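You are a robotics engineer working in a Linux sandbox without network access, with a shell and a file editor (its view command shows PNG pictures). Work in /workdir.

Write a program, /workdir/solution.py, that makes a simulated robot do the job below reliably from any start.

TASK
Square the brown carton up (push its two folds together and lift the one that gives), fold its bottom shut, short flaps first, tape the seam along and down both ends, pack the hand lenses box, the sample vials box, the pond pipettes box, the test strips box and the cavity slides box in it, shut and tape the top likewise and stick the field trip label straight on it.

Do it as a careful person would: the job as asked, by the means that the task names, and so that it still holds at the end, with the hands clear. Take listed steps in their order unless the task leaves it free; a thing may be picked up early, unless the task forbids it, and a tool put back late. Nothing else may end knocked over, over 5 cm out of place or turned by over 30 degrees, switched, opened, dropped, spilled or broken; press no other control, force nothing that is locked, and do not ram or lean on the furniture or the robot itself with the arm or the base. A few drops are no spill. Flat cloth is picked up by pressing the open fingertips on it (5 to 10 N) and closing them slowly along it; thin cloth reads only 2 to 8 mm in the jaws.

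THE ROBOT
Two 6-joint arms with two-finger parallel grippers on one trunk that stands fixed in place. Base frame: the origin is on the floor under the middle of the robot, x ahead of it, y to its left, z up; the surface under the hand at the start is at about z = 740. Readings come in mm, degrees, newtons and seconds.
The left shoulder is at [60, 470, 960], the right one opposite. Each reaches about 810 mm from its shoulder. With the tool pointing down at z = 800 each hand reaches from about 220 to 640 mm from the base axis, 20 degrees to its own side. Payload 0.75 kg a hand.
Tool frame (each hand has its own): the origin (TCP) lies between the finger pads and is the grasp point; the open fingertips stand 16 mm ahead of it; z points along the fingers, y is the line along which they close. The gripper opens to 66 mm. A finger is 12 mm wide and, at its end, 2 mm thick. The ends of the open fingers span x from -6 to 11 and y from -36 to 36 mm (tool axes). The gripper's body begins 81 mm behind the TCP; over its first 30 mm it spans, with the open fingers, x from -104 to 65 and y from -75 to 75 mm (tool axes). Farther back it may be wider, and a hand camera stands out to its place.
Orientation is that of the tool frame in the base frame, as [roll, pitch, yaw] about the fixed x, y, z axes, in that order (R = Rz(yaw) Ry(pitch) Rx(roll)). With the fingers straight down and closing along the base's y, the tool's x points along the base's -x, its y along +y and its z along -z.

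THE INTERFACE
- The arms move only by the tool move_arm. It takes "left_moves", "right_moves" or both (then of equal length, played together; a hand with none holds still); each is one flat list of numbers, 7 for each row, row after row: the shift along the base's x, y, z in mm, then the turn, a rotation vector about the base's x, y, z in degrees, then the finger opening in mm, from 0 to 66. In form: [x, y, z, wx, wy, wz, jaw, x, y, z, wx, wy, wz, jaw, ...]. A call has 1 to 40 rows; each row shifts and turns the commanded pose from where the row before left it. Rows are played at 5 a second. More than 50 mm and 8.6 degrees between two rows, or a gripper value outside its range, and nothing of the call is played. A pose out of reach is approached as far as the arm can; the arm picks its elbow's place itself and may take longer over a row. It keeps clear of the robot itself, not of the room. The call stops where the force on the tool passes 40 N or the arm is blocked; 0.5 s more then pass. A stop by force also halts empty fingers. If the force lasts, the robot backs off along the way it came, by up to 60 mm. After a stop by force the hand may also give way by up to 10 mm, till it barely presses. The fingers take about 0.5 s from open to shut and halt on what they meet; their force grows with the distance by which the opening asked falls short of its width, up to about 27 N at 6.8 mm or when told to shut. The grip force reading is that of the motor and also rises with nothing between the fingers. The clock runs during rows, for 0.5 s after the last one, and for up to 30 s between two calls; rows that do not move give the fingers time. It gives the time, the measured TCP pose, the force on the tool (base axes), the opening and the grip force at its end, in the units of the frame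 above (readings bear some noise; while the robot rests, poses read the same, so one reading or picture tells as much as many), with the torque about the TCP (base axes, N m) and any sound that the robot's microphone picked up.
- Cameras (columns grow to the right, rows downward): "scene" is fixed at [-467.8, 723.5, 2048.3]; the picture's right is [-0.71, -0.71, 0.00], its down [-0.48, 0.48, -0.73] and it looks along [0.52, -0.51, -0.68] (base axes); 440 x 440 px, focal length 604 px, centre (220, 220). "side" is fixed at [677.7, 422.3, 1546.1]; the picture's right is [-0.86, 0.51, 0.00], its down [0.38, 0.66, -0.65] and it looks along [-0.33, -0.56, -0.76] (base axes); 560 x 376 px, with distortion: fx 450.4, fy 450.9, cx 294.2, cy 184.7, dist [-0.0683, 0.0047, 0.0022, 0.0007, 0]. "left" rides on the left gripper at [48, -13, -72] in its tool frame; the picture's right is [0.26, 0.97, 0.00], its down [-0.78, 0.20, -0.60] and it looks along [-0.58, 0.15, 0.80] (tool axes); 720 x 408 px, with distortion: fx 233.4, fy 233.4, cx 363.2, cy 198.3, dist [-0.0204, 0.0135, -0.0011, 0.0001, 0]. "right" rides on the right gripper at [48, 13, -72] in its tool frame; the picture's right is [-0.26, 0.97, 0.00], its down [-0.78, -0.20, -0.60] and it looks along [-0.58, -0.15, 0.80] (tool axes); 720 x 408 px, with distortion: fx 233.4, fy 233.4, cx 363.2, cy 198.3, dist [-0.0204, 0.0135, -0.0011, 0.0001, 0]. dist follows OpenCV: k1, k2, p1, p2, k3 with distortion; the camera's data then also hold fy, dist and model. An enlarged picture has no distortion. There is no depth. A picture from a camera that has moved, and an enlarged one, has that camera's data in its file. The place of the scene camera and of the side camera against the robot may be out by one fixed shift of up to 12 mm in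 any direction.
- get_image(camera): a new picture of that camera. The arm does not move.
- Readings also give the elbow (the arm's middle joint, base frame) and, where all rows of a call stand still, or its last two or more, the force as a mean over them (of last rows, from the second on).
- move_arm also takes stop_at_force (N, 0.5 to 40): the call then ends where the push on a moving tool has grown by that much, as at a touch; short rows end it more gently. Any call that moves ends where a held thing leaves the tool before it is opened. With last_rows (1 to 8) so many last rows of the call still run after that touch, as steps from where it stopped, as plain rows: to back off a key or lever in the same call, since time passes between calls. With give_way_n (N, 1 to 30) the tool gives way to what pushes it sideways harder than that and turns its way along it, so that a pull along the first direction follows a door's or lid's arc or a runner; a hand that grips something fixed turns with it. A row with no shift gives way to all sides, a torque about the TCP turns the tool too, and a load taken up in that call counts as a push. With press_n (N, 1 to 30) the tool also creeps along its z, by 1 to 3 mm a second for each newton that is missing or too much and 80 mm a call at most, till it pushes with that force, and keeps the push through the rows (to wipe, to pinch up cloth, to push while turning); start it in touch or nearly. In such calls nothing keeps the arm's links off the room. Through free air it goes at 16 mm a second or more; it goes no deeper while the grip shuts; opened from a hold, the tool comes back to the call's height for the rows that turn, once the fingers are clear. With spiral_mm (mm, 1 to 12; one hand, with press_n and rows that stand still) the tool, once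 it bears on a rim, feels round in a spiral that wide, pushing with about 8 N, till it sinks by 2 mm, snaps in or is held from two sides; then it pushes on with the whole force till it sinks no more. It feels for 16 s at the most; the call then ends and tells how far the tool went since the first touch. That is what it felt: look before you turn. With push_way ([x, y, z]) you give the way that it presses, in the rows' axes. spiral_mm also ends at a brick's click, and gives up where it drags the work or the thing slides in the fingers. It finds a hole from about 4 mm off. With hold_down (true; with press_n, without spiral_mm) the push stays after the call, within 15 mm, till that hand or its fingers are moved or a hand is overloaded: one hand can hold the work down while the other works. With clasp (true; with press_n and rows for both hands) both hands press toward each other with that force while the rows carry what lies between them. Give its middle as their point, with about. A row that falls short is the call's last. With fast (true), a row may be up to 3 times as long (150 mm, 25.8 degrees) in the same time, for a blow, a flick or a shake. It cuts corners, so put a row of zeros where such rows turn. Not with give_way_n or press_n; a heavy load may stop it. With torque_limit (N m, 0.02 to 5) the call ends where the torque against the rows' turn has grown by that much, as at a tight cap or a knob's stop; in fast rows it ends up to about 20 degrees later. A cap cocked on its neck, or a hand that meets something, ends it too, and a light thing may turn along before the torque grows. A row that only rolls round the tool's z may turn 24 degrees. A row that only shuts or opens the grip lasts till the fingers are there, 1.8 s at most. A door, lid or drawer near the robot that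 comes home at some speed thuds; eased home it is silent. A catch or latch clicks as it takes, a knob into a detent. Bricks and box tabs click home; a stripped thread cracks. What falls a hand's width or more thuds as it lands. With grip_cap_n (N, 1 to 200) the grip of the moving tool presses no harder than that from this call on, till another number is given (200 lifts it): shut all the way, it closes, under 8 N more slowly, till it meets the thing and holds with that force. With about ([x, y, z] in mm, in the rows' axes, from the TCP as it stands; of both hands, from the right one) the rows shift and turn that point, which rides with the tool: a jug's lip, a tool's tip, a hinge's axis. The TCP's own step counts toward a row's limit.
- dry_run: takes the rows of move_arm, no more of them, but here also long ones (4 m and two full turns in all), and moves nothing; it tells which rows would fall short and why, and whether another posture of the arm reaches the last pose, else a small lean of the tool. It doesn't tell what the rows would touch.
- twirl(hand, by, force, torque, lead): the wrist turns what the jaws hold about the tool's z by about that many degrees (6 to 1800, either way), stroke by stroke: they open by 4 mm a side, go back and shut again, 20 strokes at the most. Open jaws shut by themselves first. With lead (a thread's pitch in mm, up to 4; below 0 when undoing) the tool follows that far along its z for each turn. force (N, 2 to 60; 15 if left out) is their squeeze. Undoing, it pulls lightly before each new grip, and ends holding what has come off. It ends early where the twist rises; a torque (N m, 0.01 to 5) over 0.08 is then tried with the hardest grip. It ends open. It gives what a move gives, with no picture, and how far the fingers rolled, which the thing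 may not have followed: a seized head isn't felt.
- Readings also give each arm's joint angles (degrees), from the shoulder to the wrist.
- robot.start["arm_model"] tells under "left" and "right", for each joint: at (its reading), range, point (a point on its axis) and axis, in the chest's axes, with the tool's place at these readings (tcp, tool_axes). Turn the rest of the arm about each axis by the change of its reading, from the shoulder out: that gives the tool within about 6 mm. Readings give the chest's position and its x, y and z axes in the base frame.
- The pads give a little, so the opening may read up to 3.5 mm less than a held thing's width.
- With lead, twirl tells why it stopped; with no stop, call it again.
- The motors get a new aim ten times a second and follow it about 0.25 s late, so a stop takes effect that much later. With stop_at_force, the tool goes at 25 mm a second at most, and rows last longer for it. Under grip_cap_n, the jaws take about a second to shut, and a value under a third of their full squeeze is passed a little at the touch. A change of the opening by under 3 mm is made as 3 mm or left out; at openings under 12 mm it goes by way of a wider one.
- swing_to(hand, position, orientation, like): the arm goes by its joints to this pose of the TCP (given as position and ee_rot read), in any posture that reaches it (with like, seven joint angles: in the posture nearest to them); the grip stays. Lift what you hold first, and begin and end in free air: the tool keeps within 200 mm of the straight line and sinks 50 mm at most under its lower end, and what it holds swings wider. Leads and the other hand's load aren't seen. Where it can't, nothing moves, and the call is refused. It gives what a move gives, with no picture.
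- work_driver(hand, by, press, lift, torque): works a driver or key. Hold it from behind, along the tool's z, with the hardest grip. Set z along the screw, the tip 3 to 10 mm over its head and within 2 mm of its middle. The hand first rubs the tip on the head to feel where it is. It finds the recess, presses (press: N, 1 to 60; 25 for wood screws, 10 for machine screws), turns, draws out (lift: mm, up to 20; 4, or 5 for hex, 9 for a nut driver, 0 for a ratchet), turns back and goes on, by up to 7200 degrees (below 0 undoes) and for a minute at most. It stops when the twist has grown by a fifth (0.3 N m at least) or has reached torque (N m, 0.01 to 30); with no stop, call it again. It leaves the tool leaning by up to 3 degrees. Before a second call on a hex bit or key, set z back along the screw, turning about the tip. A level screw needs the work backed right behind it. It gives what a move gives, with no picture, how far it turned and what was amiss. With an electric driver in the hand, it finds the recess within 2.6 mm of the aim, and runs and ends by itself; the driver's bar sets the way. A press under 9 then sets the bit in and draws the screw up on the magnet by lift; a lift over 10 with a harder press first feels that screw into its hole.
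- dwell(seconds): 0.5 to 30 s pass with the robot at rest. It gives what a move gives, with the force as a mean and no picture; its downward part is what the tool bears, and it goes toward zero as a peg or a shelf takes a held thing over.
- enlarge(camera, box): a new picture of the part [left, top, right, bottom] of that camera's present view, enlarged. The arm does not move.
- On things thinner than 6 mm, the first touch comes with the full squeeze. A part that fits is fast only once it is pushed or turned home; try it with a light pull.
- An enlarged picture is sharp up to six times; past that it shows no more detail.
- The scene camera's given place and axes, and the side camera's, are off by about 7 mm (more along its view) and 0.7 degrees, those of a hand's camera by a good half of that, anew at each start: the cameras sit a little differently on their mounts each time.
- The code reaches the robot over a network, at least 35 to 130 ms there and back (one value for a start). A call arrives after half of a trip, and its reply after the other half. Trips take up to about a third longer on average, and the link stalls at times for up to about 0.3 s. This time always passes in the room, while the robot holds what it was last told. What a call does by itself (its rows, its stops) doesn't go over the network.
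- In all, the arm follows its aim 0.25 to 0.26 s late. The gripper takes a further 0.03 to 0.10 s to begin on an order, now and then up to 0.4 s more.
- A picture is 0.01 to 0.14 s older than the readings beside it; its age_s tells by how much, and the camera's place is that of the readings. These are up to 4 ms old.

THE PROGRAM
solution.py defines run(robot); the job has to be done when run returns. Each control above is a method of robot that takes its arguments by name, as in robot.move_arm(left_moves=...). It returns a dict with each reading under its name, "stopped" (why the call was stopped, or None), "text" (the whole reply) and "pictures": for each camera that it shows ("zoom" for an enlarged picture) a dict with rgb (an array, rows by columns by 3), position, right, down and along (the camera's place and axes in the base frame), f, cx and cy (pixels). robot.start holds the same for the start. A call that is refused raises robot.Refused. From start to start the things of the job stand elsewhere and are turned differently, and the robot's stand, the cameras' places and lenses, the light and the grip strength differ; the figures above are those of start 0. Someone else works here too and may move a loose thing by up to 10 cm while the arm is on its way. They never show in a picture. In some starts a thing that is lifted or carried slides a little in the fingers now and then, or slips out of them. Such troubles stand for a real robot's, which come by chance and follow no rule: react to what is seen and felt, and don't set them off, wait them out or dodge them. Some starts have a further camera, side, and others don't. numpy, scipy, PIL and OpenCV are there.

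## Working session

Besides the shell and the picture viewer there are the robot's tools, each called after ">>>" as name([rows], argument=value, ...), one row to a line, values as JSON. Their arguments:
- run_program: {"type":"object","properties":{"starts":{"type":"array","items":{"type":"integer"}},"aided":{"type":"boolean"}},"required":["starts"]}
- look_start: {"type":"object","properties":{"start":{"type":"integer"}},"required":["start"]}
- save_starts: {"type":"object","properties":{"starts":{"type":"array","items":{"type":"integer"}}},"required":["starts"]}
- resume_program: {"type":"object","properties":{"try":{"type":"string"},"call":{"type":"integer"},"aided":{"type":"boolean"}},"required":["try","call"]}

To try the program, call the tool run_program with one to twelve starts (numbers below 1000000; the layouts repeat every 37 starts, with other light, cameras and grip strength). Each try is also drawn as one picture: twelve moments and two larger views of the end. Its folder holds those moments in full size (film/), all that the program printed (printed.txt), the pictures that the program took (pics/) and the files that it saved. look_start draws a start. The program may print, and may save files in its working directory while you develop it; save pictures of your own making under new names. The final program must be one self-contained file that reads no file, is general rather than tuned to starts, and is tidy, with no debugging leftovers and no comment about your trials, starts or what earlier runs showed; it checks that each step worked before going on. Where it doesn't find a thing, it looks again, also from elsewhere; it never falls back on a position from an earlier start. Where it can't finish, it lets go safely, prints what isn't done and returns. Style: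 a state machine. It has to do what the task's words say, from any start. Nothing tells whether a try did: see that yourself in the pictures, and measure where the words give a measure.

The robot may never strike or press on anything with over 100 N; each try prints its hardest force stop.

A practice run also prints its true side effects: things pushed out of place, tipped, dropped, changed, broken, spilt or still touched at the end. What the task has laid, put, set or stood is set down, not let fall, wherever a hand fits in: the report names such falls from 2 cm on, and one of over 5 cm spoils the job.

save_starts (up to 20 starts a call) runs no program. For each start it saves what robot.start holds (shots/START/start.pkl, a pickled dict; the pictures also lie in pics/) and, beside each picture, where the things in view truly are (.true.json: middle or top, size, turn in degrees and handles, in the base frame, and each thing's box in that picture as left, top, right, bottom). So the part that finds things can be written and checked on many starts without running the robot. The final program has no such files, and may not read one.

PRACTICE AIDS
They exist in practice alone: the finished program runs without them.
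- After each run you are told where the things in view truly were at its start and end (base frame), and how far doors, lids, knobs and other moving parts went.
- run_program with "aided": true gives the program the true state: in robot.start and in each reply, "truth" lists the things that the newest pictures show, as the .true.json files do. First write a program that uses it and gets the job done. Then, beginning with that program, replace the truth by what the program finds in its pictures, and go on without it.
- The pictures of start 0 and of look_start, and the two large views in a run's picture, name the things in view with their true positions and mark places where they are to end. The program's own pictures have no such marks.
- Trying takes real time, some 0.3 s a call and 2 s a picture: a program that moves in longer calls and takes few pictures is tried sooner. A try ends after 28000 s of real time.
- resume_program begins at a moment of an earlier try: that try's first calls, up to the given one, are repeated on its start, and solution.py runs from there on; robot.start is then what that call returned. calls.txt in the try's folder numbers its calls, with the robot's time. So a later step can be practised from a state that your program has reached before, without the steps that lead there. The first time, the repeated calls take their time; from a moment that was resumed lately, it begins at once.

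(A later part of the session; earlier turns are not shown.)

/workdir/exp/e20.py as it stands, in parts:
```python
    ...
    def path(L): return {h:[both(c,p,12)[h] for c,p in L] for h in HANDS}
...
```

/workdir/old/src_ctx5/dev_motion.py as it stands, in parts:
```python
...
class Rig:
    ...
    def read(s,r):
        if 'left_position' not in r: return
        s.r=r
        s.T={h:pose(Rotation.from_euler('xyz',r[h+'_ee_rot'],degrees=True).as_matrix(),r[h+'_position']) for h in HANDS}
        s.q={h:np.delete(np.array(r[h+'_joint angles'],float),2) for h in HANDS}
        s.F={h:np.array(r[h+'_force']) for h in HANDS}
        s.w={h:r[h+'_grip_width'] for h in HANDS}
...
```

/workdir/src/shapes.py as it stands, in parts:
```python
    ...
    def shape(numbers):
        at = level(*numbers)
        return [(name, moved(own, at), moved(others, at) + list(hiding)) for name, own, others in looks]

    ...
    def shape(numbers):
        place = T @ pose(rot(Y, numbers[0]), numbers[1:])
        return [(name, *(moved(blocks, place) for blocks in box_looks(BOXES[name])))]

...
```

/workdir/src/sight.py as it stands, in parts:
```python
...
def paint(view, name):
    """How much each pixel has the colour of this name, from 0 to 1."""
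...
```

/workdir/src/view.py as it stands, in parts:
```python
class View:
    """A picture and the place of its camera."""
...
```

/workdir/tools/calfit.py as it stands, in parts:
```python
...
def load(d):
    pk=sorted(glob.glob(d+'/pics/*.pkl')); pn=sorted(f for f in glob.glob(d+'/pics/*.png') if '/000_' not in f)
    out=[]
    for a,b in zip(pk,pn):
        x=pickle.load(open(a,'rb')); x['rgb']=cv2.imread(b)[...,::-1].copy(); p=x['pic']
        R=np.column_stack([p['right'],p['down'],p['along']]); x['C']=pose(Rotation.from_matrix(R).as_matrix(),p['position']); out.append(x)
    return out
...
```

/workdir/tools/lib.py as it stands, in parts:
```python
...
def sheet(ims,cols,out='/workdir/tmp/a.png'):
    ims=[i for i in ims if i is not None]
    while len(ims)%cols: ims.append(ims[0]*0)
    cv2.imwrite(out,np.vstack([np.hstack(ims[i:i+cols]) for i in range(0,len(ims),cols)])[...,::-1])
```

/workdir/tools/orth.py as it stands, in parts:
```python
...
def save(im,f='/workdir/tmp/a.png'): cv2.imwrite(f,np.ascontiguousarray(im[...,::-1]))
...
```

```bash
cd /workdir && wc -l runs/175_start481592/calls.txt && head -3 runs/175_start481592/calls.txt | cut -c1-200 && grep -n "def set_box" -A48 src/job.py && grep -n "def cover" -A16 src/*.py && grep -n "def packed" -A14 src/*.py && grep -n "^BOXES\|^PACK" -A6 src/*.py
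```

```text
963 runs/175_start481592/calls.txt
1 2.8 s move_arm
2 2.8 s get_image
3 2.9 s get_image
481:    def set_box(self, hand, place, over=60.0):
482-        """Sets the carried box down at a place, coming from so high over it."""
483-        rig, (name, held) = self.rig, self.carried[hand]
484-        self.begin(hand, [shifted(place @ held, over * Z), place @ held], without=[name])
485-        if self.is_empty(hand):
486-            raise Trouble(f"the {name} box has left the jaws")
487-        seen = self.eyes.box_in_hand(hand, name, held)
488-        if seen is not None and gap(seen, held)[0] > 4:
489-            held = seen
490-            self.carried[hand] = name, held
491-        put = place @ held
492-        rig.move(**{hand: [shifted(put, over * Z), shifted(put, 40 * Z)]}, step=20, hold=1)
493-        rig.settle(hand, tries=1, within=1.5)
494-        rig.move(**{hand: put}, step=8, hold=1)
495-        if rig.arms[hand].pose[2, 3] > put[2, 3] + 3:
496-            rig.settle(hand, tries=1)
497-        log("   put", name, rig.arms[hand].pose[:3, 3] - put[:3, 3])  # dev
498-        if rig.arms[hand].pose[2, 3] > put[2, 3] + 9:
499-            raise Trouble(f"something is in the way of the {name} box")
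500-        rig.grip(hand, min(BOXES[name][1] + 8, OPEN), grip_cap_n=FULL_GRIP_N)
501-        self.boxes[name] = place
502-        del self.carried[hand], self.load[hand]
503-        rig.move(**{hand: [shifted(put, 25 * Z), shifted(put, over * Z)]}, step=20)
504-        self.busy.discard(hand)
505-
506-    def return_box(self, hand):
507-        """Puts the carried box down, if it is still in the jaws: where it was taken, or else at a free place."""
508-        arm, (name, held) = self.rig.arms[hand], self.carried[hand]
509-        places = (T for T in [self.boxes[name]] + self.free_places(name, hand) if self.has_room(hand, name, T @ held, 3))
510-        for place in itertools.chain(itertools.islice(places, 0, 12, 3), [self.boxes[name]]):
511-            with contextlib.suppress(Trouble):
512-                self.rig.move(**{hand: shifted(arm.goal, Z * np.clip(TABLE + 170 - arm.goal[2, 3], 10, 130))}, step=15)
513-            with contextlib.suppress(Trouble):
514-                self.set_box(hand, place)
515-            if hand not in self.carried or self.is_empty(hand):
516-                self.carried.pop(hand, None)
517-                self.load.pop(hand, None)
518-                return
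519-        raise Trouble(f"the {name} box cannot be set down")
520-
521-    def remoteness(self, name):
522-        return np.linalg.norm(self.boxes[name][:2, 3] - SHOULDER["left"][:2])
523-
524-    def nearest_first(self):
525-        return sorted(self.boxes, key=self.remoteness)
526-
527-    def free_places(self, name, hand="left"):
528-        """Places for a box on the left, within reach of this hand and clear of the other things."""
529-        size, others, zone = BOXES[name], self.things(name)[1:], self.work_zone()
src/sight.py:167:def cover(views, name, points, hiding=()):
src/sight.py-168-    """How much of this paint the views show at each point, and how many of them see the point."""
src/sight.py-169-    total, weight = np.zeros(len(points)), np.zeros(len(points))
src/sight.py-170-    for view in views:
src/sight.py-171-        pixels = view.project(points)
src/sight.py-172-        seen = view.sees(pixels) & (first_hit(view.eye, points, hiding) > 0.999)
src/sight.py-173-        sight = seen * ramp(view.f / np.linalg.norm(points - view.eye, axis=1), 0.15, 0.6)
src/sight.py-174-        if name != "dark":
src/sight.py-175-            sight = sight * (1 - paint_at(view, "robot", pixels))
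src/sight.py-176-        total, weight = total + sight * paint_at(view, name, pixels), weight + sight
src/sight.py-177-    return total / np.maximum(weight, 1e-6), weight
src/sight.py-178-
src/sight.py-179-
src/sight.py-180-def search(views, parts, yaws, low, high, cell=5.0, taken=()):
src/sight.py-181-    """The level place between two corners where flat patches of paint best show; with it, how well they do.
src/sight.py-182-
src/sight.py-183-    Each part is a paint, a height, the blocks that have the paint, and how much it counts.
src/moves.py:166:def packed(B, name):
src/moves.py-167-    """The place of a box in the carton whose rim frame is B."""
src/moves.py-168-    u, w, floor = PACKING[name]
src/moves.py-169-    return B @ pose(rot(Z, 90), (u, w, floor - WALL + BOXES[name][2] / 2))
src/moves.py-170-
src/moves.py-171-
src/moves.py-172-def label_grips():
src/moves.py-173-    """Ways to pinch the label's free end, the plainest first: how far that is bent up, and the tool in its frame."""
src/moves.py-174-    ways = itertools.product((30, 38, 46, 54, 62), (0, 15, -15, 30, -30, 45, -45), (90, -90))
src/moves.py-175-    for dip, swerve, roll in sorted(ways, key=lambda way: abs(way[0] - 44) / 8 + abs(way[1]) / 12):
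src/moves.py-176-        yield dip, placed(aimed(90 + swerve, 0, roll), FINGERTIP, LABEL_PINCH)
src/moves.py-177-
src/moves.py-178-
src/moves.py-179-def label_place(B, hand, w):
src/moves.py-180-    """Where the label is to lie, with its pinched end toward this hand's side; B is the rim frame."""
src/model.py:6:BOXES = {"hand lenses": vec(86, 52, 32), "sample vials": vec(80, 54, 34), "pond pipettes": vec(104, 38, 28),
src/model.py-7-         "test strips": vec(78, 40, 26), "cavity slides": vec(82, 32, 22)}
src/model.py:8:PACKING = {"hand lenses": (-41, 0, 6), "sample vials": (30, 0, 6), "pond pipettes": (-1, -4, 39),
src/model.py-9-           "test strips": (-53, -16, 38), "cavity slides": (48, -16, 40)}
src/model.py-10-GUN_PARTS = [((-153, -30, -14), (-15, -6, 14)), ((-16, -50, -29), (93, 63, 29)), ((90, -63, -29), (154, -10, 29))]
src/model.py-11-GUN_SKIN = np.vstack([skin(*part) for part in GUN_PARTS])
src/model.py-12-GUN_GRIP, GUN_ROLLER, GUN_NOSE = vec(-78, -18, 0), vec(142, -51, 1), vec(154, 0, -29)
src/model.py-13-GUN_MASS_AT, GUN_WEIGHT, ROLLER_RADIUS = vec(15, -5, 0), 6.0, 12.0
src/model.py-14-ROLLER_END, ROLLER_TOP = LONG / 2 + CARD + ROLLER_RADIUS, CARD / 2 + ROLLER_RADIUS
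```

```bash
cd /workdir && ls runs/175_start481592/pics | grep png | sort -n | tail -3; python3 - <<'E'
import json,glob,os,numpy as np
fs=sorted(glob.glob('runs/175_start481592/pics/*_right.json'),key=lambda f:int(os.path.basename(f).split('_')[0]))
for f in fs:
    n=int(os.path.basename(f).split('_')[0])
    d=json.load(open(f))
    if 330<n<520: print(n,np.round(d['position']).astype(int),end='; ')
E
```

```text
1013_right.png
1014_zoom.png
1015_zoom.png
337 [ 346 -630 1107]; 342 [ 339 -634 1095]; 347 [ 339 -634 1095]; 353 [ 232  -21 1176]; 357 [ 232  -21 1176]; 376 [ 242  -86 1209]; 380 [ 242  -86 1209]; 394 [ 254 -488 1052]; 398 [ 254 -488 1052]; 420 [ 306 -641  952]; 431 [ 341 -412  974]; 440 [ 360 -388  938]; 453 [ 333 -423  820]; 460 [ 336 -311  992]; 467 [ 335 -349 1008]; 473 [ 420 -193 1001]; 480 [ 458 -195 1013]; 506 [242  34 905]; 518 [316 -90 978]; 
```

```bash
cd /workdir && python3 - <<'E'
import json,glob,os,numpy as np
fs=sorted(glob.glob('runs/175_start481592/pics/*_right.json'),key=lambda f:int(os.path.basename(f).split('_')[0]))
for f in fs:
    n=int(os.path.basename(f).split('_')[0])
    d=json.load(open(f))
    if 520<n<760: print(n,np.round(d['position']).astype(int),end='; ')
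E
awk '{printf "%s:%s:%s ", $1,$2,substr($4,1,1)}' runs/175_start481592/calls.txt | cut -c5200-7000
```

```text
525 [309 -90 972]; 551 [238  36 904]; 564 [ 318 -160  979]; 570 [ 312 -159  973]; 596 [248  39 899]; 607 [ 313 -128 1007]; 614 [ 310 -127 1002]; 639 [247  38 896]; 652 [ 300  -75 1004]; 659 [ 296  -75 1000]; 683 [245  38 896]; 695 [ 302 -176 1000]; 702 [ 301 -178 1003]; 714 [ 189 -309 1036]; 722 [ 160 -351 1042]; 728 [ 160 -351 1042]; 733 [ 295 -326 1102]; 738 [  14 -260  996]; 743 [  14 -261  996]; 748 [  14 -261  995]; 753 [  14 -262  995]; m 449:609.9:m 450:617.5:m 451:617.6:g 452:619.0:m 453:619.7:m 454:621.5:m 455:622.8:m 456:624.2:m 457:624.3:g 458:624.4:e 459:624.4:e 460:628.7:m 461:635.4:m 462:635.5:g 463:635.6:e 464:635.6:e 465:636.9:m 466:637.6:m 467:639.0:m 468:642.0:m 469:643.8:m 470:643.8:e 471:643.9:e 472:644.0:e 473:650.1:m 474:650.2:g 475:652.2:m 476:653.0:m 477:654.9:m 478:656.2:m 479:658.2:m 480:658.2:e 481:658.3:g 482:658.4:e 483:658.5:e 484:662.7:m 485:664.9:m 486:664.9:g 487:665.0:e 488:665.1:e 489:666.3:m 490:667.0:m 491:668.4:m 492:671.2:m 493:672.9:m 494:677.1:m 495:677.2:g 496:678.4:m 497:679.2:m 498:681.0:m 499:682.3:m 500:683.9:m 501:684.0:g 502:684.1:e 503:684.2:e 504:688.4:m 505:694.9:m 506:695.0:g 507:695.0:e 508:695.1:e 509:696.3:m 510:697.1:m 511:698.5:m 512:701.2:m 513:703.0:m 514:703.0:e 515:703.1:e 516:703.2:e 517:709.0:m 518:709.1:g 519:711.2:m 520:712.9:m 521:714.5:m 522:716.5:m 523:716.5:e 524:716.6:g 525:716.7:e 526:716.7:e 527:720.6:m 528:723.0:m 529:723.0:g 530:723.1:e 531:723.2:e 532:724.5:m 533:725.2:m 534:726.6:m 535:730.4:m 536:732.2:m 537:736.0:m 538:736.0:g 539:737.3:m 540:738.0:m 541:739.8:m 542:741.2:m 543:742.5:m 544:742.6:g 545:742.7:e 546:742.7:e 547:747.2:m 548:754.0:m 549:754.0:g 550:754.1:e 551:754.1:e 552:755.5:m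 553:756.9:m 554:760.6:m 555:762.4:m 556:762.5:e 557:762.5:e 558:762.6:e 559:768.7:m 560:768.7:g 561:770.8:m 562:771.5:m 563:773.3:m 564:774.7:m 565:776.6:m 566:776.7:e 567:776.8:g 568:776.9:e 569:776.9:e 570:780.9:m 571:783.9:m 572:784.0:g 573:784.0:e 574:784.1:e 575:785.4:m 576:786.8:m 577:790.4:m 578:792.1:m 579:796.5:m 580:796.6:g 581:797.8:m 582:798.6:m 583:800.4:m 584:801.7:m 585:803.1:m 586:803.2:g 587:803.2:e 588:803.3:e 589:807.6:m 590:814.2:m 591:814.3:g 592:814.4:e 593:814.4:e 594:815.8:m 595:816.5:m 596:817.9:m 597:821.5:m 598:823.3:m
```

```bash
cd /workdir && ls runs/175_start481592/pics | grep png | sort -n | awk -F_ '$1>=694 && $1<=740' | tr '\n' ' '; python3 - <<'E'
from PIL import Image
import glob
R='runs/175_start481592/pics/'
names=['695_right','702_right','701_left','703_zoom','704_zoom','733_right']
import os
ims=[Image.open(R+n+'.png').convert('RGB') for n in names if os.path.exists(R+n+'.png')]
W=Image.new('RGB',(1500,820))
for i,im in enumerate(ims):
    im.thumbnail((500,410)); W.paste(im,((i%3)*500,(i//3)*410))
W.save('tmp/a.png')
E
```

```text
695_right.png 701_zoom.png 702_right.png 703_zoom.png 704_zoom.png 708_left.png 709_zoom.png 710_zoom.png 713_left.png 714_right.png 715_zoom.png 716_zoom.png 719_zoom.png 720_zoom.png 722_right.png 723_zoom.png 724_zoom.png 727_left.png 728_right.png 729_zoom.png 730_zoom.png 732_left.png 733_right.png 734_zoom.png 735_zoom.png 737_left.png 738_right.png 739_zoom.png 740_zoom.png 
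```

View /workdir/tmp/a.png

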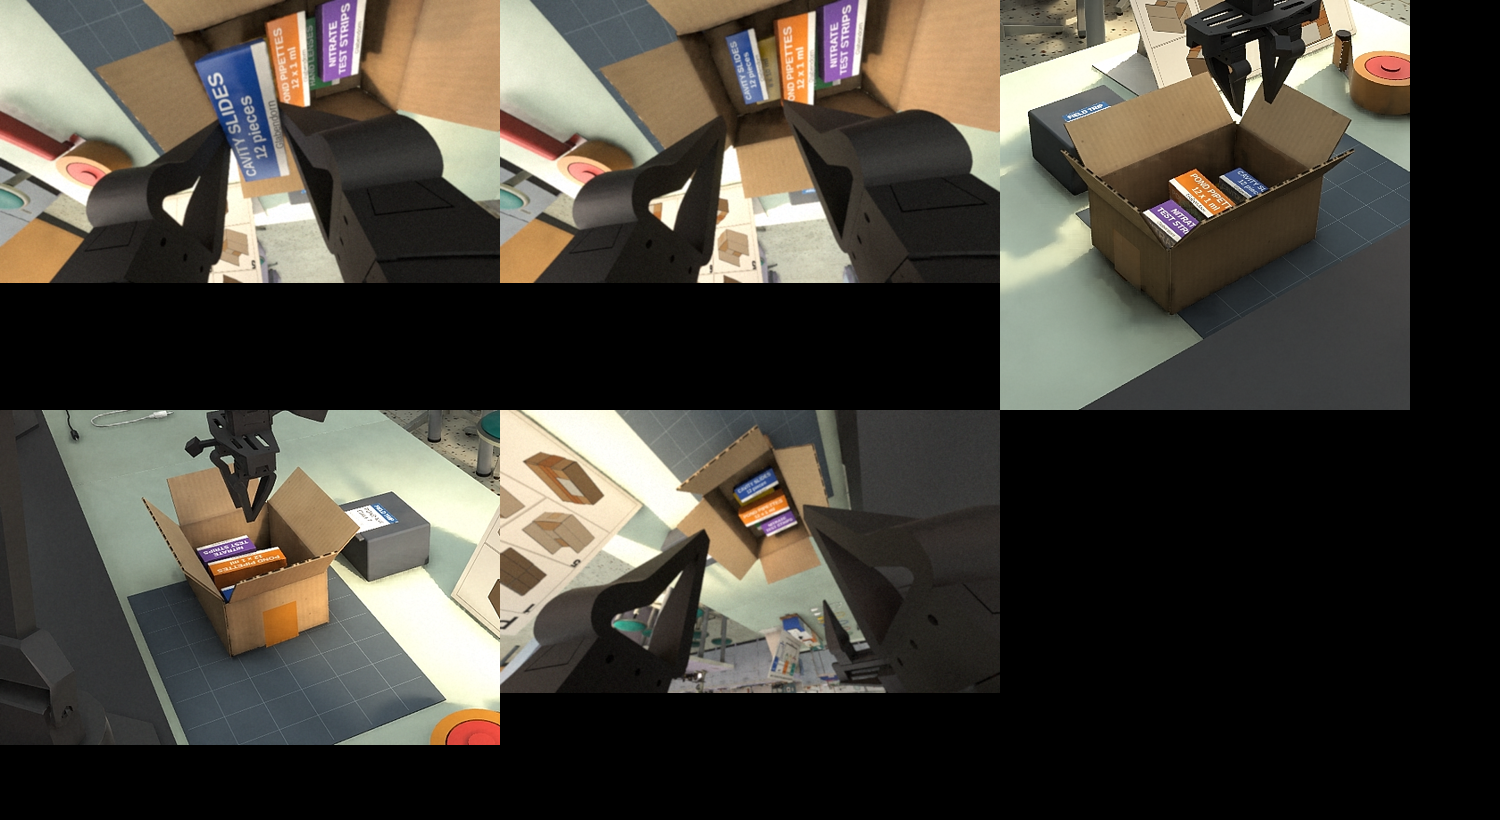

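```bash
cd /workdir && cat src/view.py | sed -n 1,140p; cat tools/vs.py | head -40; grep -h "shows" runs/16*/log.txt 2>/dev/null | awk '{print $2,$3,$4,$5,$6,$7,$8}' | sort | awk '{m=0; for(i=3;i<=NF;i++) if($i+0>m) m=$i+0; print $1,m}' | sort -k1,1 -k2,2n | awk '{a[$1]=a[$1]" "$2} END{for(k in a) print k,a[k]}' | cut -c1-300
```

```text
class View:
    """A picture and the place of its camera."""

    def __init__(self, picture, arm=None):
        self.rgb = np.ascontiguousarray(picture["rgb"])
        self.height, self.width = self.rgb.shape[:2]
        self.f, self.centre = float(picture["f"]), vec(picture["cx"], picture["cy"])
        self.dist = np.array(picture.get("dist", np.zeros(5)), float)
        axes = np.column_stack([picture["right"], picture["down"], picture["along"]])
        self.place = pose(Rotation.from_matrix(axes).as_matrix(), picture["position"])
        self.hand = arm.hand if arm else None
        self.cast, self.paints, self.doubt = np.zeros(2), {}, 0.8 if arm else 1.5
        if arm:
            self.read_joints, self.jaw = arm.read_joints.copy(), arm.width
            self.on_tool = inverse(arm.read) @ self.place
            self.correct(arm.offsets, arm.mount)

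    def correct(self, offsets, mount):
        self.tool = forward(self.hand, self.read_joints + offsets)[0]
        self.place = self.tool @ self.on_tool @ mount

    @property
    def eye(self):
        return self.place[:3, 3]

    def project(self, points):
        """Pixels of these points; those behind the camera land far outside the picture."""
        c = (np.asarray(points, float) - self.eye) @ self.place[:3, :3]
        n = c[..., :2] / np.maximum(c[..., 2:], 1.0)
        u, v = n[..., 0], n[..., 1]
        r = np.minimum(u * u + v * v, 6.0)
        k1, k2, p1, p2 = self.dist[:4]
        g = 1 + k1 * r + k2 * r * r
        n = np.stack([u * g + 2 * p1 * u * v + p2 * (r + 2 * u * u), v * g + p1 * (r + 2 * v * v) + 2 * p2 * u * v], -1)
        return np.where(c[..., 2:] > 1.0, n * self.f + self.centre - PIXEL_MIDDLE, -1e4)

    def local_rays(self, pixels):
        n = (np.asarray(pixels, float).reshape(-1, 2) + PIXEL_MIDDLE - self.centre) / self.f
        n = cv2.undistortPoints(n[:, None], np.eye(3), self.dist)[:, 0]
        rays = np.column_stack([n, np.ones(len(n))])
        return rays / np.linalg.norm(rays, axis=1, keepdims=True)

    def rays(self, pixels):
        return self.local_rays(pixels) @ self.place[:3, :3].T

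    def sees(self, pixels, border=1):
        u, v = pixels[..., 0], pixels[..., 1]
        return (u >= border) & (v >= border) & (u <= self.width - 1 - border) & (v <= self.height - 1 - border)


PIXEL_MIDDLE = 0.5


def sample(image, pixels):
    """Bilinear values of an image at an array of pixels."""
    flat = np.asarray(pixels, np.float32).reshape(-1, 2)
    padded = np.zeros((-(-len(flat) // 1024) * 1024 or 1024, 2), np.float32)
    padded[:len(flat)] = flat
    grid = padded.reshape(-1, 1024, 2)
    values = cv2.remap(image, grid[..., 0], grid[..., 1], cv2.INTER_LINEAR, borderMode=cv2.BORDER_REPLICATE)
    return values.reshape(-1, *image.shape[2:])[:len(flat)].reshape(*np.shape(pixels)[:-1], *image.shape[2:])


def match_views(views):
    """Rays of the same spots in pairs of hand pictures: the two views' numbers and the two rays."""
    sift = cv2.SIFT_create(1500, contrastThreshold=0.015)
    spots = []
    for view in views:
        own = [v.rgb.mean(2) for v in views if v.hand == view.hand]
        fingers = (np.percentile(own, 85, axis=0) < 125).astype(np.uint8)
        free = 255 * (1 - cv2.dilate(fingers, np.ones((15, 15), np.uint8)))
        points, looks = sift.detectAndCompute(cv2.cvtColor(view.rgb, cv2.COLOR_RGB2GRAY), free)
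        if len(points) < 12:
            spots.append(None)
            continue
        spots.append((view.local_rays([p.pt for p in points]), np.sqrt(looks / looks.sum(1, keepdims=True))))
    pairs = []
    for i, j in itertools.combinations(range(len(views)), 2):
        if spots[i] is None or spots[j] is None:
            continue
        likeness = spots[i][1] @ spots[j][1].T
        rows, best = np.arange(len(likeness)), likeness.argmax(1)
        second, first = np.partition(likeness, -2, axis=1)[:, -2:].T
        keep = (1 - first < 0.64 * (1 - second)) & (likeness.argmax(0)[best] == rows)
        a, b = spots[i][0][keep], spots[j][0][best[keep]]
        across = np.cross(a @ views[i].place[:3, :3].T, b @ views[j].place[:3, :3].T)
        keep = np.abs(across @ unit(views[i].eye - views[j].eye)) < 0.2
        a, b = a[keep], b[keep]
        if len(a) < 12:
            continue
        _, keep = cv2.findEssentialMat(a[:, :2] / a[:, 2:], b[:, :2] / b[:, 2:], np.eye(3), cv2.RANSAC, 0.999, 1 / 233)
        if keep is not None and keep.sum() >= 12:
            keep = np.flatnonzero(keep)[:120]
            pairs.append((np.full(len(keep), i), np.full(len(keep), j), a[keep], b[keep]))
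    if not pairs:
        raise Trouble("the hand cameras show nothing to calibrate on")
    return [np.concatenate(part) for part in zip(*pairs)]


def calibrate(rig, views):
    """Finds each arm's joint offsets and camera mount, as those that make its pictures agree."""
    first, second, rays_a, rays_b = match_views(views)
    spread = np.tile([2, 0.6, 0.6, 3, 3, 3, 0.3, 0.3, 0.3, 3, 3, 3], 2)

    def adopt(p):
        for arm, values in zip(rig.arms.values(), p.reshape(2, 12)):
            arm.offsets, arm.mount = values[:6].copy(), pose(from_rotvec(values[6:9]), values[9:])
        for view in views:
            view.correct(rig.arms[view.hand].offsets, rig.arms[view.hand].mount)

    def misses(p):
        adopt(p)
        places = np.array([view.place for view in views])
        a = np.einsum("nij,nj->ni", places[first, :3, :3], rays_a)
        b = np.einsum("nij,nj->ni", places[second, :3, :3], rays_b)
        base = places[first, :3, 3] - places[second, :3, 3]
        ca, cb = np.cross(base, a), np.cross(base, b)
        return views[0].f * (ca * b).sum(1) / np.sqrt((ca * ca).sum(1) + (cb * cb).sum(1))

    p = np.zeros(24)
    for scale in (20, 10, 10, 5, 3, 2, 1, 1, 0.6, 0.6, 0.5):
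        r = misses(p)
        weight = (1 + (r / scale) ** 2) ** -0.75 / max(scale, 1.5)
        J = np.column_stack([(misses(p + d) - r) / 1e-3 * weight for d in np.eye(24) * 1e-3])
        p -= np.linalg.solve(J.T @ J + np.diag(spread ** -2.0), J.T @ (r * weight) + p / spread ** 2)
    return np.abs(misses(p))
# vs.py RUN cols size n1 n2 ... (or a-b): sheet of saved views
import sys; exec(open('/workdir/tools/lib.py').read())
run,cols,size=sys.argv[1],int(sys.argv[2]),int(sys.argv[3]); ns=[]
for a in sys.argv[4:]: ns+=list(range(int(a.split('-')[0]),int(a.split('-')[-1])+1))
ims=[]
for n in ns:
    f=f'/workdir/runs/{run}/pics/v{n:04d}.pkl'
    if not os.path.exists(f): continue
    im=pickle.load(open(f,'rb'))['rgb']; h,w=im.shape[:2]
    H=size*2//3; k=min(size/im.shape[1],H/im.shape[0]); im=cv2.resize(im,None,fx=k,fy=k,interpolation=cv2.INTER_AREA)[:H,:size]; o=np.zeros((H,size,3),'uint8'); o[:im.shape[0],:im.shape[1]]=im
    cv2.putText(o,str(n),(4,16),0,.55,(255,255,0),2); ims.append(o)
sheet(ims,cols)
pond  0.92 0.92 0.94 0.94 0.96 0.96 0.97 0.98 0.98 0.99 0.99 0.99 0.99 0.99 0.99 1 1 1 1 1 1
cavity  0.5 0.53 0.54 0.62 0.69 0.71 0.74 0.74 0.75 0.78 0.79 0.8 0.81 0.81 0.82 0.83 0.83 0.85 0.9 0.9 0.91
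hand  0.81 0.83 0.83 0.83 0.84 0.86 0.87 0.9 0.9 0.92 0.93 0.94 0.95 0.95 0.96 0.98 0.98 0.98 0.98 0.99 1
test  0.76 0.78 0.8 0.8 0.82 0.84 0.85 0.87 0.87 0.9 0.9 0.91 0.91 0.92 0.92 0.92 0.93 0.93 0.94 0.94 0.94
sample  0.98 1 1 1 1 1 1 1 1 1 1 1 1 1 1 1 1 1 1 1 1
```

```bash
cd /workdir && sed -n 1,60p src/sight.py; sed -n 150,205p src/sight.py; sed -n 10,48p src/eyes.py; grep -n "def lookouts" -A14 src/*.py; grep -n "def search_box" -A14 src/shapes.py
```

```text
# Hue and its leeway (degrees), and the least saturation in plain light and in glare, in the plane of
# log(red / green) and log(green / blue).
PAINTS = {"card": (58, 34, 0.21, 0.21), "tape": (66, 16, 0.72, 0.72), "red": (3, 24, 0.3, 0.22), "mat": (-132, 40, 0.13, 0.13),
          "hand lenses": (150, 30, 0.27, 0.25), "sample vials": (85, 13, 0.27, 0.2), "pond pipettes": (50, 22, 0.33, 0.17),
          "test strips": (-62, 32, 0.25, 0.14), "cavity slides": (-126, 28, 0.3, 0.17)}
YELLOWER_IN_GLARE = {"pond pipettes": 26}
TABLE_TINT = vec(-0.06, 0.08)
EDGES = np.array([s for s in itertools.product((-1, 0, 1), repeat=3) if s.count(0) == 1], float)


def ramp(values, low, high):
    return np.clip((values - low) / (high - low), 0, 1).astype(np.float32)


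def tint_of(rgb):
    return -np.diff(np.log(rgb + np.float32(8)), axis=-1)


def colour_cast(views):
    """A camera's cast, from how it shows the bare table."""
    spots = np.array([(x, y, TABLE) for x in range(290, 700, 15) for y in range(-660, 420, 15)])
    seen = np.vstack([sample(view.rgb, pixels[view.sees(pixels)]) for view in views for pixels in [view.project(spots)]])
    tints = tint_of(seen[(seen.min(1) > 105) & (seen.max(1) < 245)]) - TABLE_TINT
    tints = tints[np.linalg.norm(tints, axis=1) < 0.25]
    return np.median(tints, axis=0) if len(tints) > 50 else np.zeros(2)


def paint(view, name):
    """How much each pixel has the colour of this name, from 0 to 1."""
    smooth = cv2.GaussianBlur(view.rgb.astype(np.float32), (0, 0), 0.7)
    a, b = np.moveaxis(tint_of(smooth) - view.cast.astype(np.float32), -1, 0)
    strength, light = np.hypot(a, b), smooth.max(-1)
    if name == "robot":
        return ramp(strength, 0.22, 0.14) * ramp(light, 125, 95) * (1 - paint(view, "mat") * ramp(light, 50, 70))
    if name in ("white", "paper"):
        return ramp(smooth.min(-1), 115, 175)
    if name == "stripe":
        return ramp(smooth.min(-1), 90, 130) * ramp(b - a, 0.1, 0.04) * ramp(strength, 0.2, 0.12)
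    if name == "dark":
        return ramp(light, 150, 110) * ramp(strength, 0.4, 0.3)
    if name == "dim":
        return ramp(np.log(smooth[..., :2].mean(-1) + 1), np.log(245), np.log(70))
    hue, leeway, plain, glaring = PAINTS[name]
    least = plain + (glaring - plain) * ramp(light, 205, 240)
    off = wrap(np.degrees(np.arctan2(b, a)) - hue)
    off = np.abs(off - np.clip(off, 0, YELLOWER_IN_GLARE.get(name, 0) * ramp(smooth[..., 0], 238, 250)))
    return ramp(off, leeway * 1.25, leeway * 0.75) * ramp(strength, least * 0.7, least * 1.4)


def paint_at(view, name, pixels):
    """A paint's values at an array of pixels. The view keeps the whole picture of it, a byte to a pixel."""
    if name not in view.paints:
        view.paints[name] = np.rint(255 * paint(view, name)).astype(np.uint8)
    return sample(view.paints[name], pixels) / np.float32(255)


def moved(blocks, T):
    return [(into @ inverse(T), half) for into, half in blocks]
                misses.append(offsets[found])
                noise.append(np.full(found.sum(), np.hypot(1.5, 1.5 * grain)))
                looked += np.sum(~covered)
        J, misses, noise = np.vstack(rows), np.concatenate(misses), np.concatenate(noise)
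        prior = np.concatenate([self.spread, np.ones(2 * len(self.views))]) ** -2.0
        pull = np.pad(self.guess - self.numbers, (0, 2 * len(self.views))) * prior
        change = np.zeros(len(prior))
        for scale in np.geomspace(reach, max(reach / 6, 1.0), 5):
            weights = 1 / (1 + ((misses - J @ change) / scale) ** 2) ** 2 / noise ** 2
            normal = J.T @ (J * weights[:, None]) + np.diag(prior)
            change = np.linalg.solve(normal, J.T @ (misses * weights) + pull)
        self.numbers = self.numbers + change[:size]
        self.doubts = np.sqrt(np.diag(np.linalg.inv(normal)))[:size]
        self.hits = int(np.sum(np.abs(misses - J @ change) < 2.2))
        self.share, self.score = self.hits / max(looked, 1), 3 * self.hits - 2 * looked


def cover(views, name, points, hiding=()):
    """How much of this paint the views show at each point, and how many of them see the point."""
    total, weight = np.zeros(len(points)), np.zeros(len(points))
    for view in views:
        pixels = view.project(points)
        seen = view.sees(pixels) & (first_hit(view.eye, points, hiding) > 0.999)
        sight = seen * ramp(view.f / np.linalg.norm(points - view.eye, axis=1), 0.15, 0.6)
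        if name != "dark":
            sight = sight * (1 - paint_at(view, "robot", pixels))
        total, weight = total + sight * paint_at(view, name, pixels), weight + sight
    return total / np.maximum(weight, 1e-6), weight


def search(views, parts, yaws, low, high, cell=5.0, taken=()):
    """The level place between two corners where flat patches of paint best show; with it, how well they do.

    Each part is a paint, a height, the blocks that have the paint, and how much it counts.
    """
    xs, ys = (np.arange(a, b, cell) for a, b in zip(low, high))
    floor = np.stack(np.meshgrid(xs, ys, indexing="ij"), -1).reshape(-1, 2)
    radius = max(np.linalg.norm(into[:2, 3]) + np.linalg.norm(half[:2]) for part in parts for into, half in part[2]) + 15
    near = np.arange(-int(radius / cell), int(radius / cell) + 1) * cell
    patch = np.stack(np.meshgrid(near, near, [0.0], indexing="ij"), -1).reshape(-1, 3)
    scores = np.zeros((len(yaws), len(xs), len(ys)))
    for name, height, blocks, counts in parts:
        points = np.column_stack([floor, np.full(len(floor), height)])
        share, weight = cover(views, name, points)
        shown = share * weight / (weight + 0.3)
        for z in (height, TABLE + 5) if taken else ():
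            shown *= distances(points + (z - height) * Z, taken).min(0) > 3
        for score, yaw in zip(scores, yaws):
            away = distances(patch @ rot(Z, yaw), blocks).min(0).reshape(len(near), -1)
            inside, ring = away <= 0, (away > 3) & (away < 15)
            kernel = inside / inside.sum() - 0.5 * ring / ring.sum()
            score += counts * cv2.filter2D(shown.reshape(len(xs), -1), -1, kernel, borderType=cv2.BORDER_CONSTANT)
    k, i, j = np.unravel_index(scores.argmax(), scores.shape)
    return vec(xs[i], ys[j], yaws[k]), scores.max()

class Eyes:
    """Finds the things in the pictures that were last taken. A finder gives None for what does not show."""

    def __init__(self, rig):
        self.rig, self.seen, self.casts, self.fixes = rig, [], {}, {}
        self.lenses = {camera: View(picture, rig.arms.get(camera)) for camera, picture in rig.robot.start["pictures"].items()}

    def look(self, camera, point=None, size=0.0):
        """A new picture: all of it, or a ball of this size round a point, enlarged. None if that is out of sight."""
        lens, box = self.lenses[camera], None
        if camera in HANDS:
            arm = self.rig.arms[camera]
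            lens.read_joints = arm.read_joints
            lens.correct(arm.offsets, arm.mount)
        if point is not None:
            middle, radius = lens.project(point), max(size / 2 * lens.f / np.linalg.norm(point - lens.eye), 30)
            box = np.clip([*(middle - radius), *(middle + radius)], 0, (lens.width, lens.height) * 2)
            if min(box[2:] - box[:2]) < min(radius * 0.6, 100):
                return None
        view = self.rig.look(camera, None if camera in HANDS and (point is None or radius > 90) else box)
        view.cast, view.place = self.casts.get(camera, view.cast), self.fixes.get(camera, HERE) @ view.place
        return view

    def glance(self, point, size, keep=False):
        """New pictures of a ball from all cameras whose places are known."""
        views = [self.look(camera, point, size) for camera in (*HANDS, *self.fixes)]
        self.seen = self.seen * keep + [view for view in views if view]

    def calibrate_hands(self):
        misses = calibrate(self.rig, self.seen)
        log("   cal", len(misses), np.median(misses), np.mean(misses < 1))  # dev
        if np.mean(misses < 1.0) < 0.6:
            raise Trouble("the hand cameras' pictures do not agree")
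        for hand in HANDS:
            self.casts[hand] = colour_cast([view for view in self.seen if view.hand == hand])
        for view in self.seen:
            view.cast, view.paints = self.casts[view.hand], {}

src/moves.py:203:def lookouts(hand, point):
src/moves.py-204-    """Poses from which a hand's camera has a point in sight beside the fingers."""
src/moves.py-205-    for turn, dip, far in ((0, 60, 260), (30, 80, 260), (-30, 45, 300), (0, 40, 380)):
src/moves.py-206-        yield placed(aimed(bearing(hand, point) + turn, dip), (-40, 0, far), point)
src/moves.py-207-
src/moves.py-208-
src/moves.py-209-def facing_end_wall(hand, B):
src/moves.py-210-    """The hand with its camera on the end wall of its own side and on the seam."""
src/moves.py-211-    return B @ pose(rot(Z, 90 - 90 * SIDE[hand])) @ placed(aimed(180, 48), (48, 13 * SIDE[hand], -72), (260, 0, 70))
94:def search_box(views, name, low, high, taken=()):
95-    size = BOXES[name]
96-    own = [block(HERE, -size * (0.5, 0.42, 0.5), size * (0.5, 0.42, 0.5))]
97-    at, _ = search(views, [(name, TABLE + size[2] - 6, own, 1.0)], np.arange(0, 180, 10), low, high, taken=taken)
98-    return level(*at, TABLE + size[2] / 2)
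99-
100-
101-GUN_LOOKS = [("red", GUN_HANDLE + GUN_HUB, GUN_ROLL)]
102-LABEL_LOOKS = [("white", LABEL_WHITE, [])]
103-
104-
105-def search_gun(views, low, high):
106-    parts = [("red", GUN_LEVEL + 8, GUN_HANDLE, 1.0), ("red", GUN_LEVEL + 26, disc((38, 9, 0), 37, 1), 1.0)]
107-    return level(*search(views, parts, np.arange(-180, 180, 5), low, high, cell=6.0)[0], GUN_LEVEL)
108-
```

```bash
cd /workdir && cat tools/lib.py | head -20; cat > tmp/p1.py <<'E'
exec(open('/workdir/tools/lib.py').read())
import json
from PIL import Image
R='runs/175_start481592/pics/'
ims=[]
for n in ['702_right','703_zoom','704_zoom','733_right']:
    d=json.load(open(R+n+'.json')); d['rgb']=np.array(Image.open(R+n+'.png').convert('RGB'))
    v=View(d)
    p=paint(v,'cavity slides'); r=paint(v,'robot')
    o=np.dstack([r*255,p*255,p*255]).astype('uint8')
    for im in (v.rgb,o):
        k=min(600/im.shape[1],400/im.shape[0]); im=cv2.resize(im,None,fx=k,fy=k); O=np.zeros((400,600,3),'uint8'); O[:im.shape[0],:im.shape[1]]=im[:400,:600]; ims.append(O)
sheet(ims[:4],2)
E
python3 tmp/p1.py
```

```text
import os,glob
_c=os.getcwd(); os.chdir('/tmp')
for _f in ['head','kin','rig','view','room','model','moves','sight','shapes','eyes','worker','job','dev']: exec(compile(open(f'/workdir/src/{_f}.py').read(),f'/workdir/src/{_f}.py','exec'))
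os.chdir(_c)
def views(run): return [asview(pickle.load(open(f,'rb'))) for f in sorted(glob.glob(f'/workdir/runs/{run}/pics/v*.pkl'))]
def survey(run,n=36):
    d=pickle.load(open(f'/workdir/runs/{run}/state_{n}.pkl','rb')); V=[v for v in views(run) if v.n<=n and v.hand]
    for v in V: v.correct(d['arms'][v.hand]['offsets'],d['arms'][v.hand]['mount'])
    for h in HANDS:
        c=colour_cast([v for v in V if v.hand==h])
        for v in V:
            if v.hand==h: v.cast=c
    return V,d
COL={'card':(170,120,60),'tape':(255,200,120),'red':(255,0,0),'mat':(60,120,160),'hand lenses':(0,220,0),'sample vials':(255,255,0),'pond pipettes':(255,110,0),'test strips':(190,0,255),'cavity slides':(0,0,255),'robot':(0,0,0),'white':(255,255,255)}
def classes(v):
    im=np.full(v.rgb.shape,150.)
    for k in ('card','mat','white','robot','pond pipettes','tape','red','hand lenses','sample vials','test strips','cavity slides'):
        a=paint(v,k)[...,None]; im=im*(1-a)+a*COL[k]
    return im.astype('uint8')
def overlay(v,parts,reach=4,spacing=7,crop=True,size=400):
```

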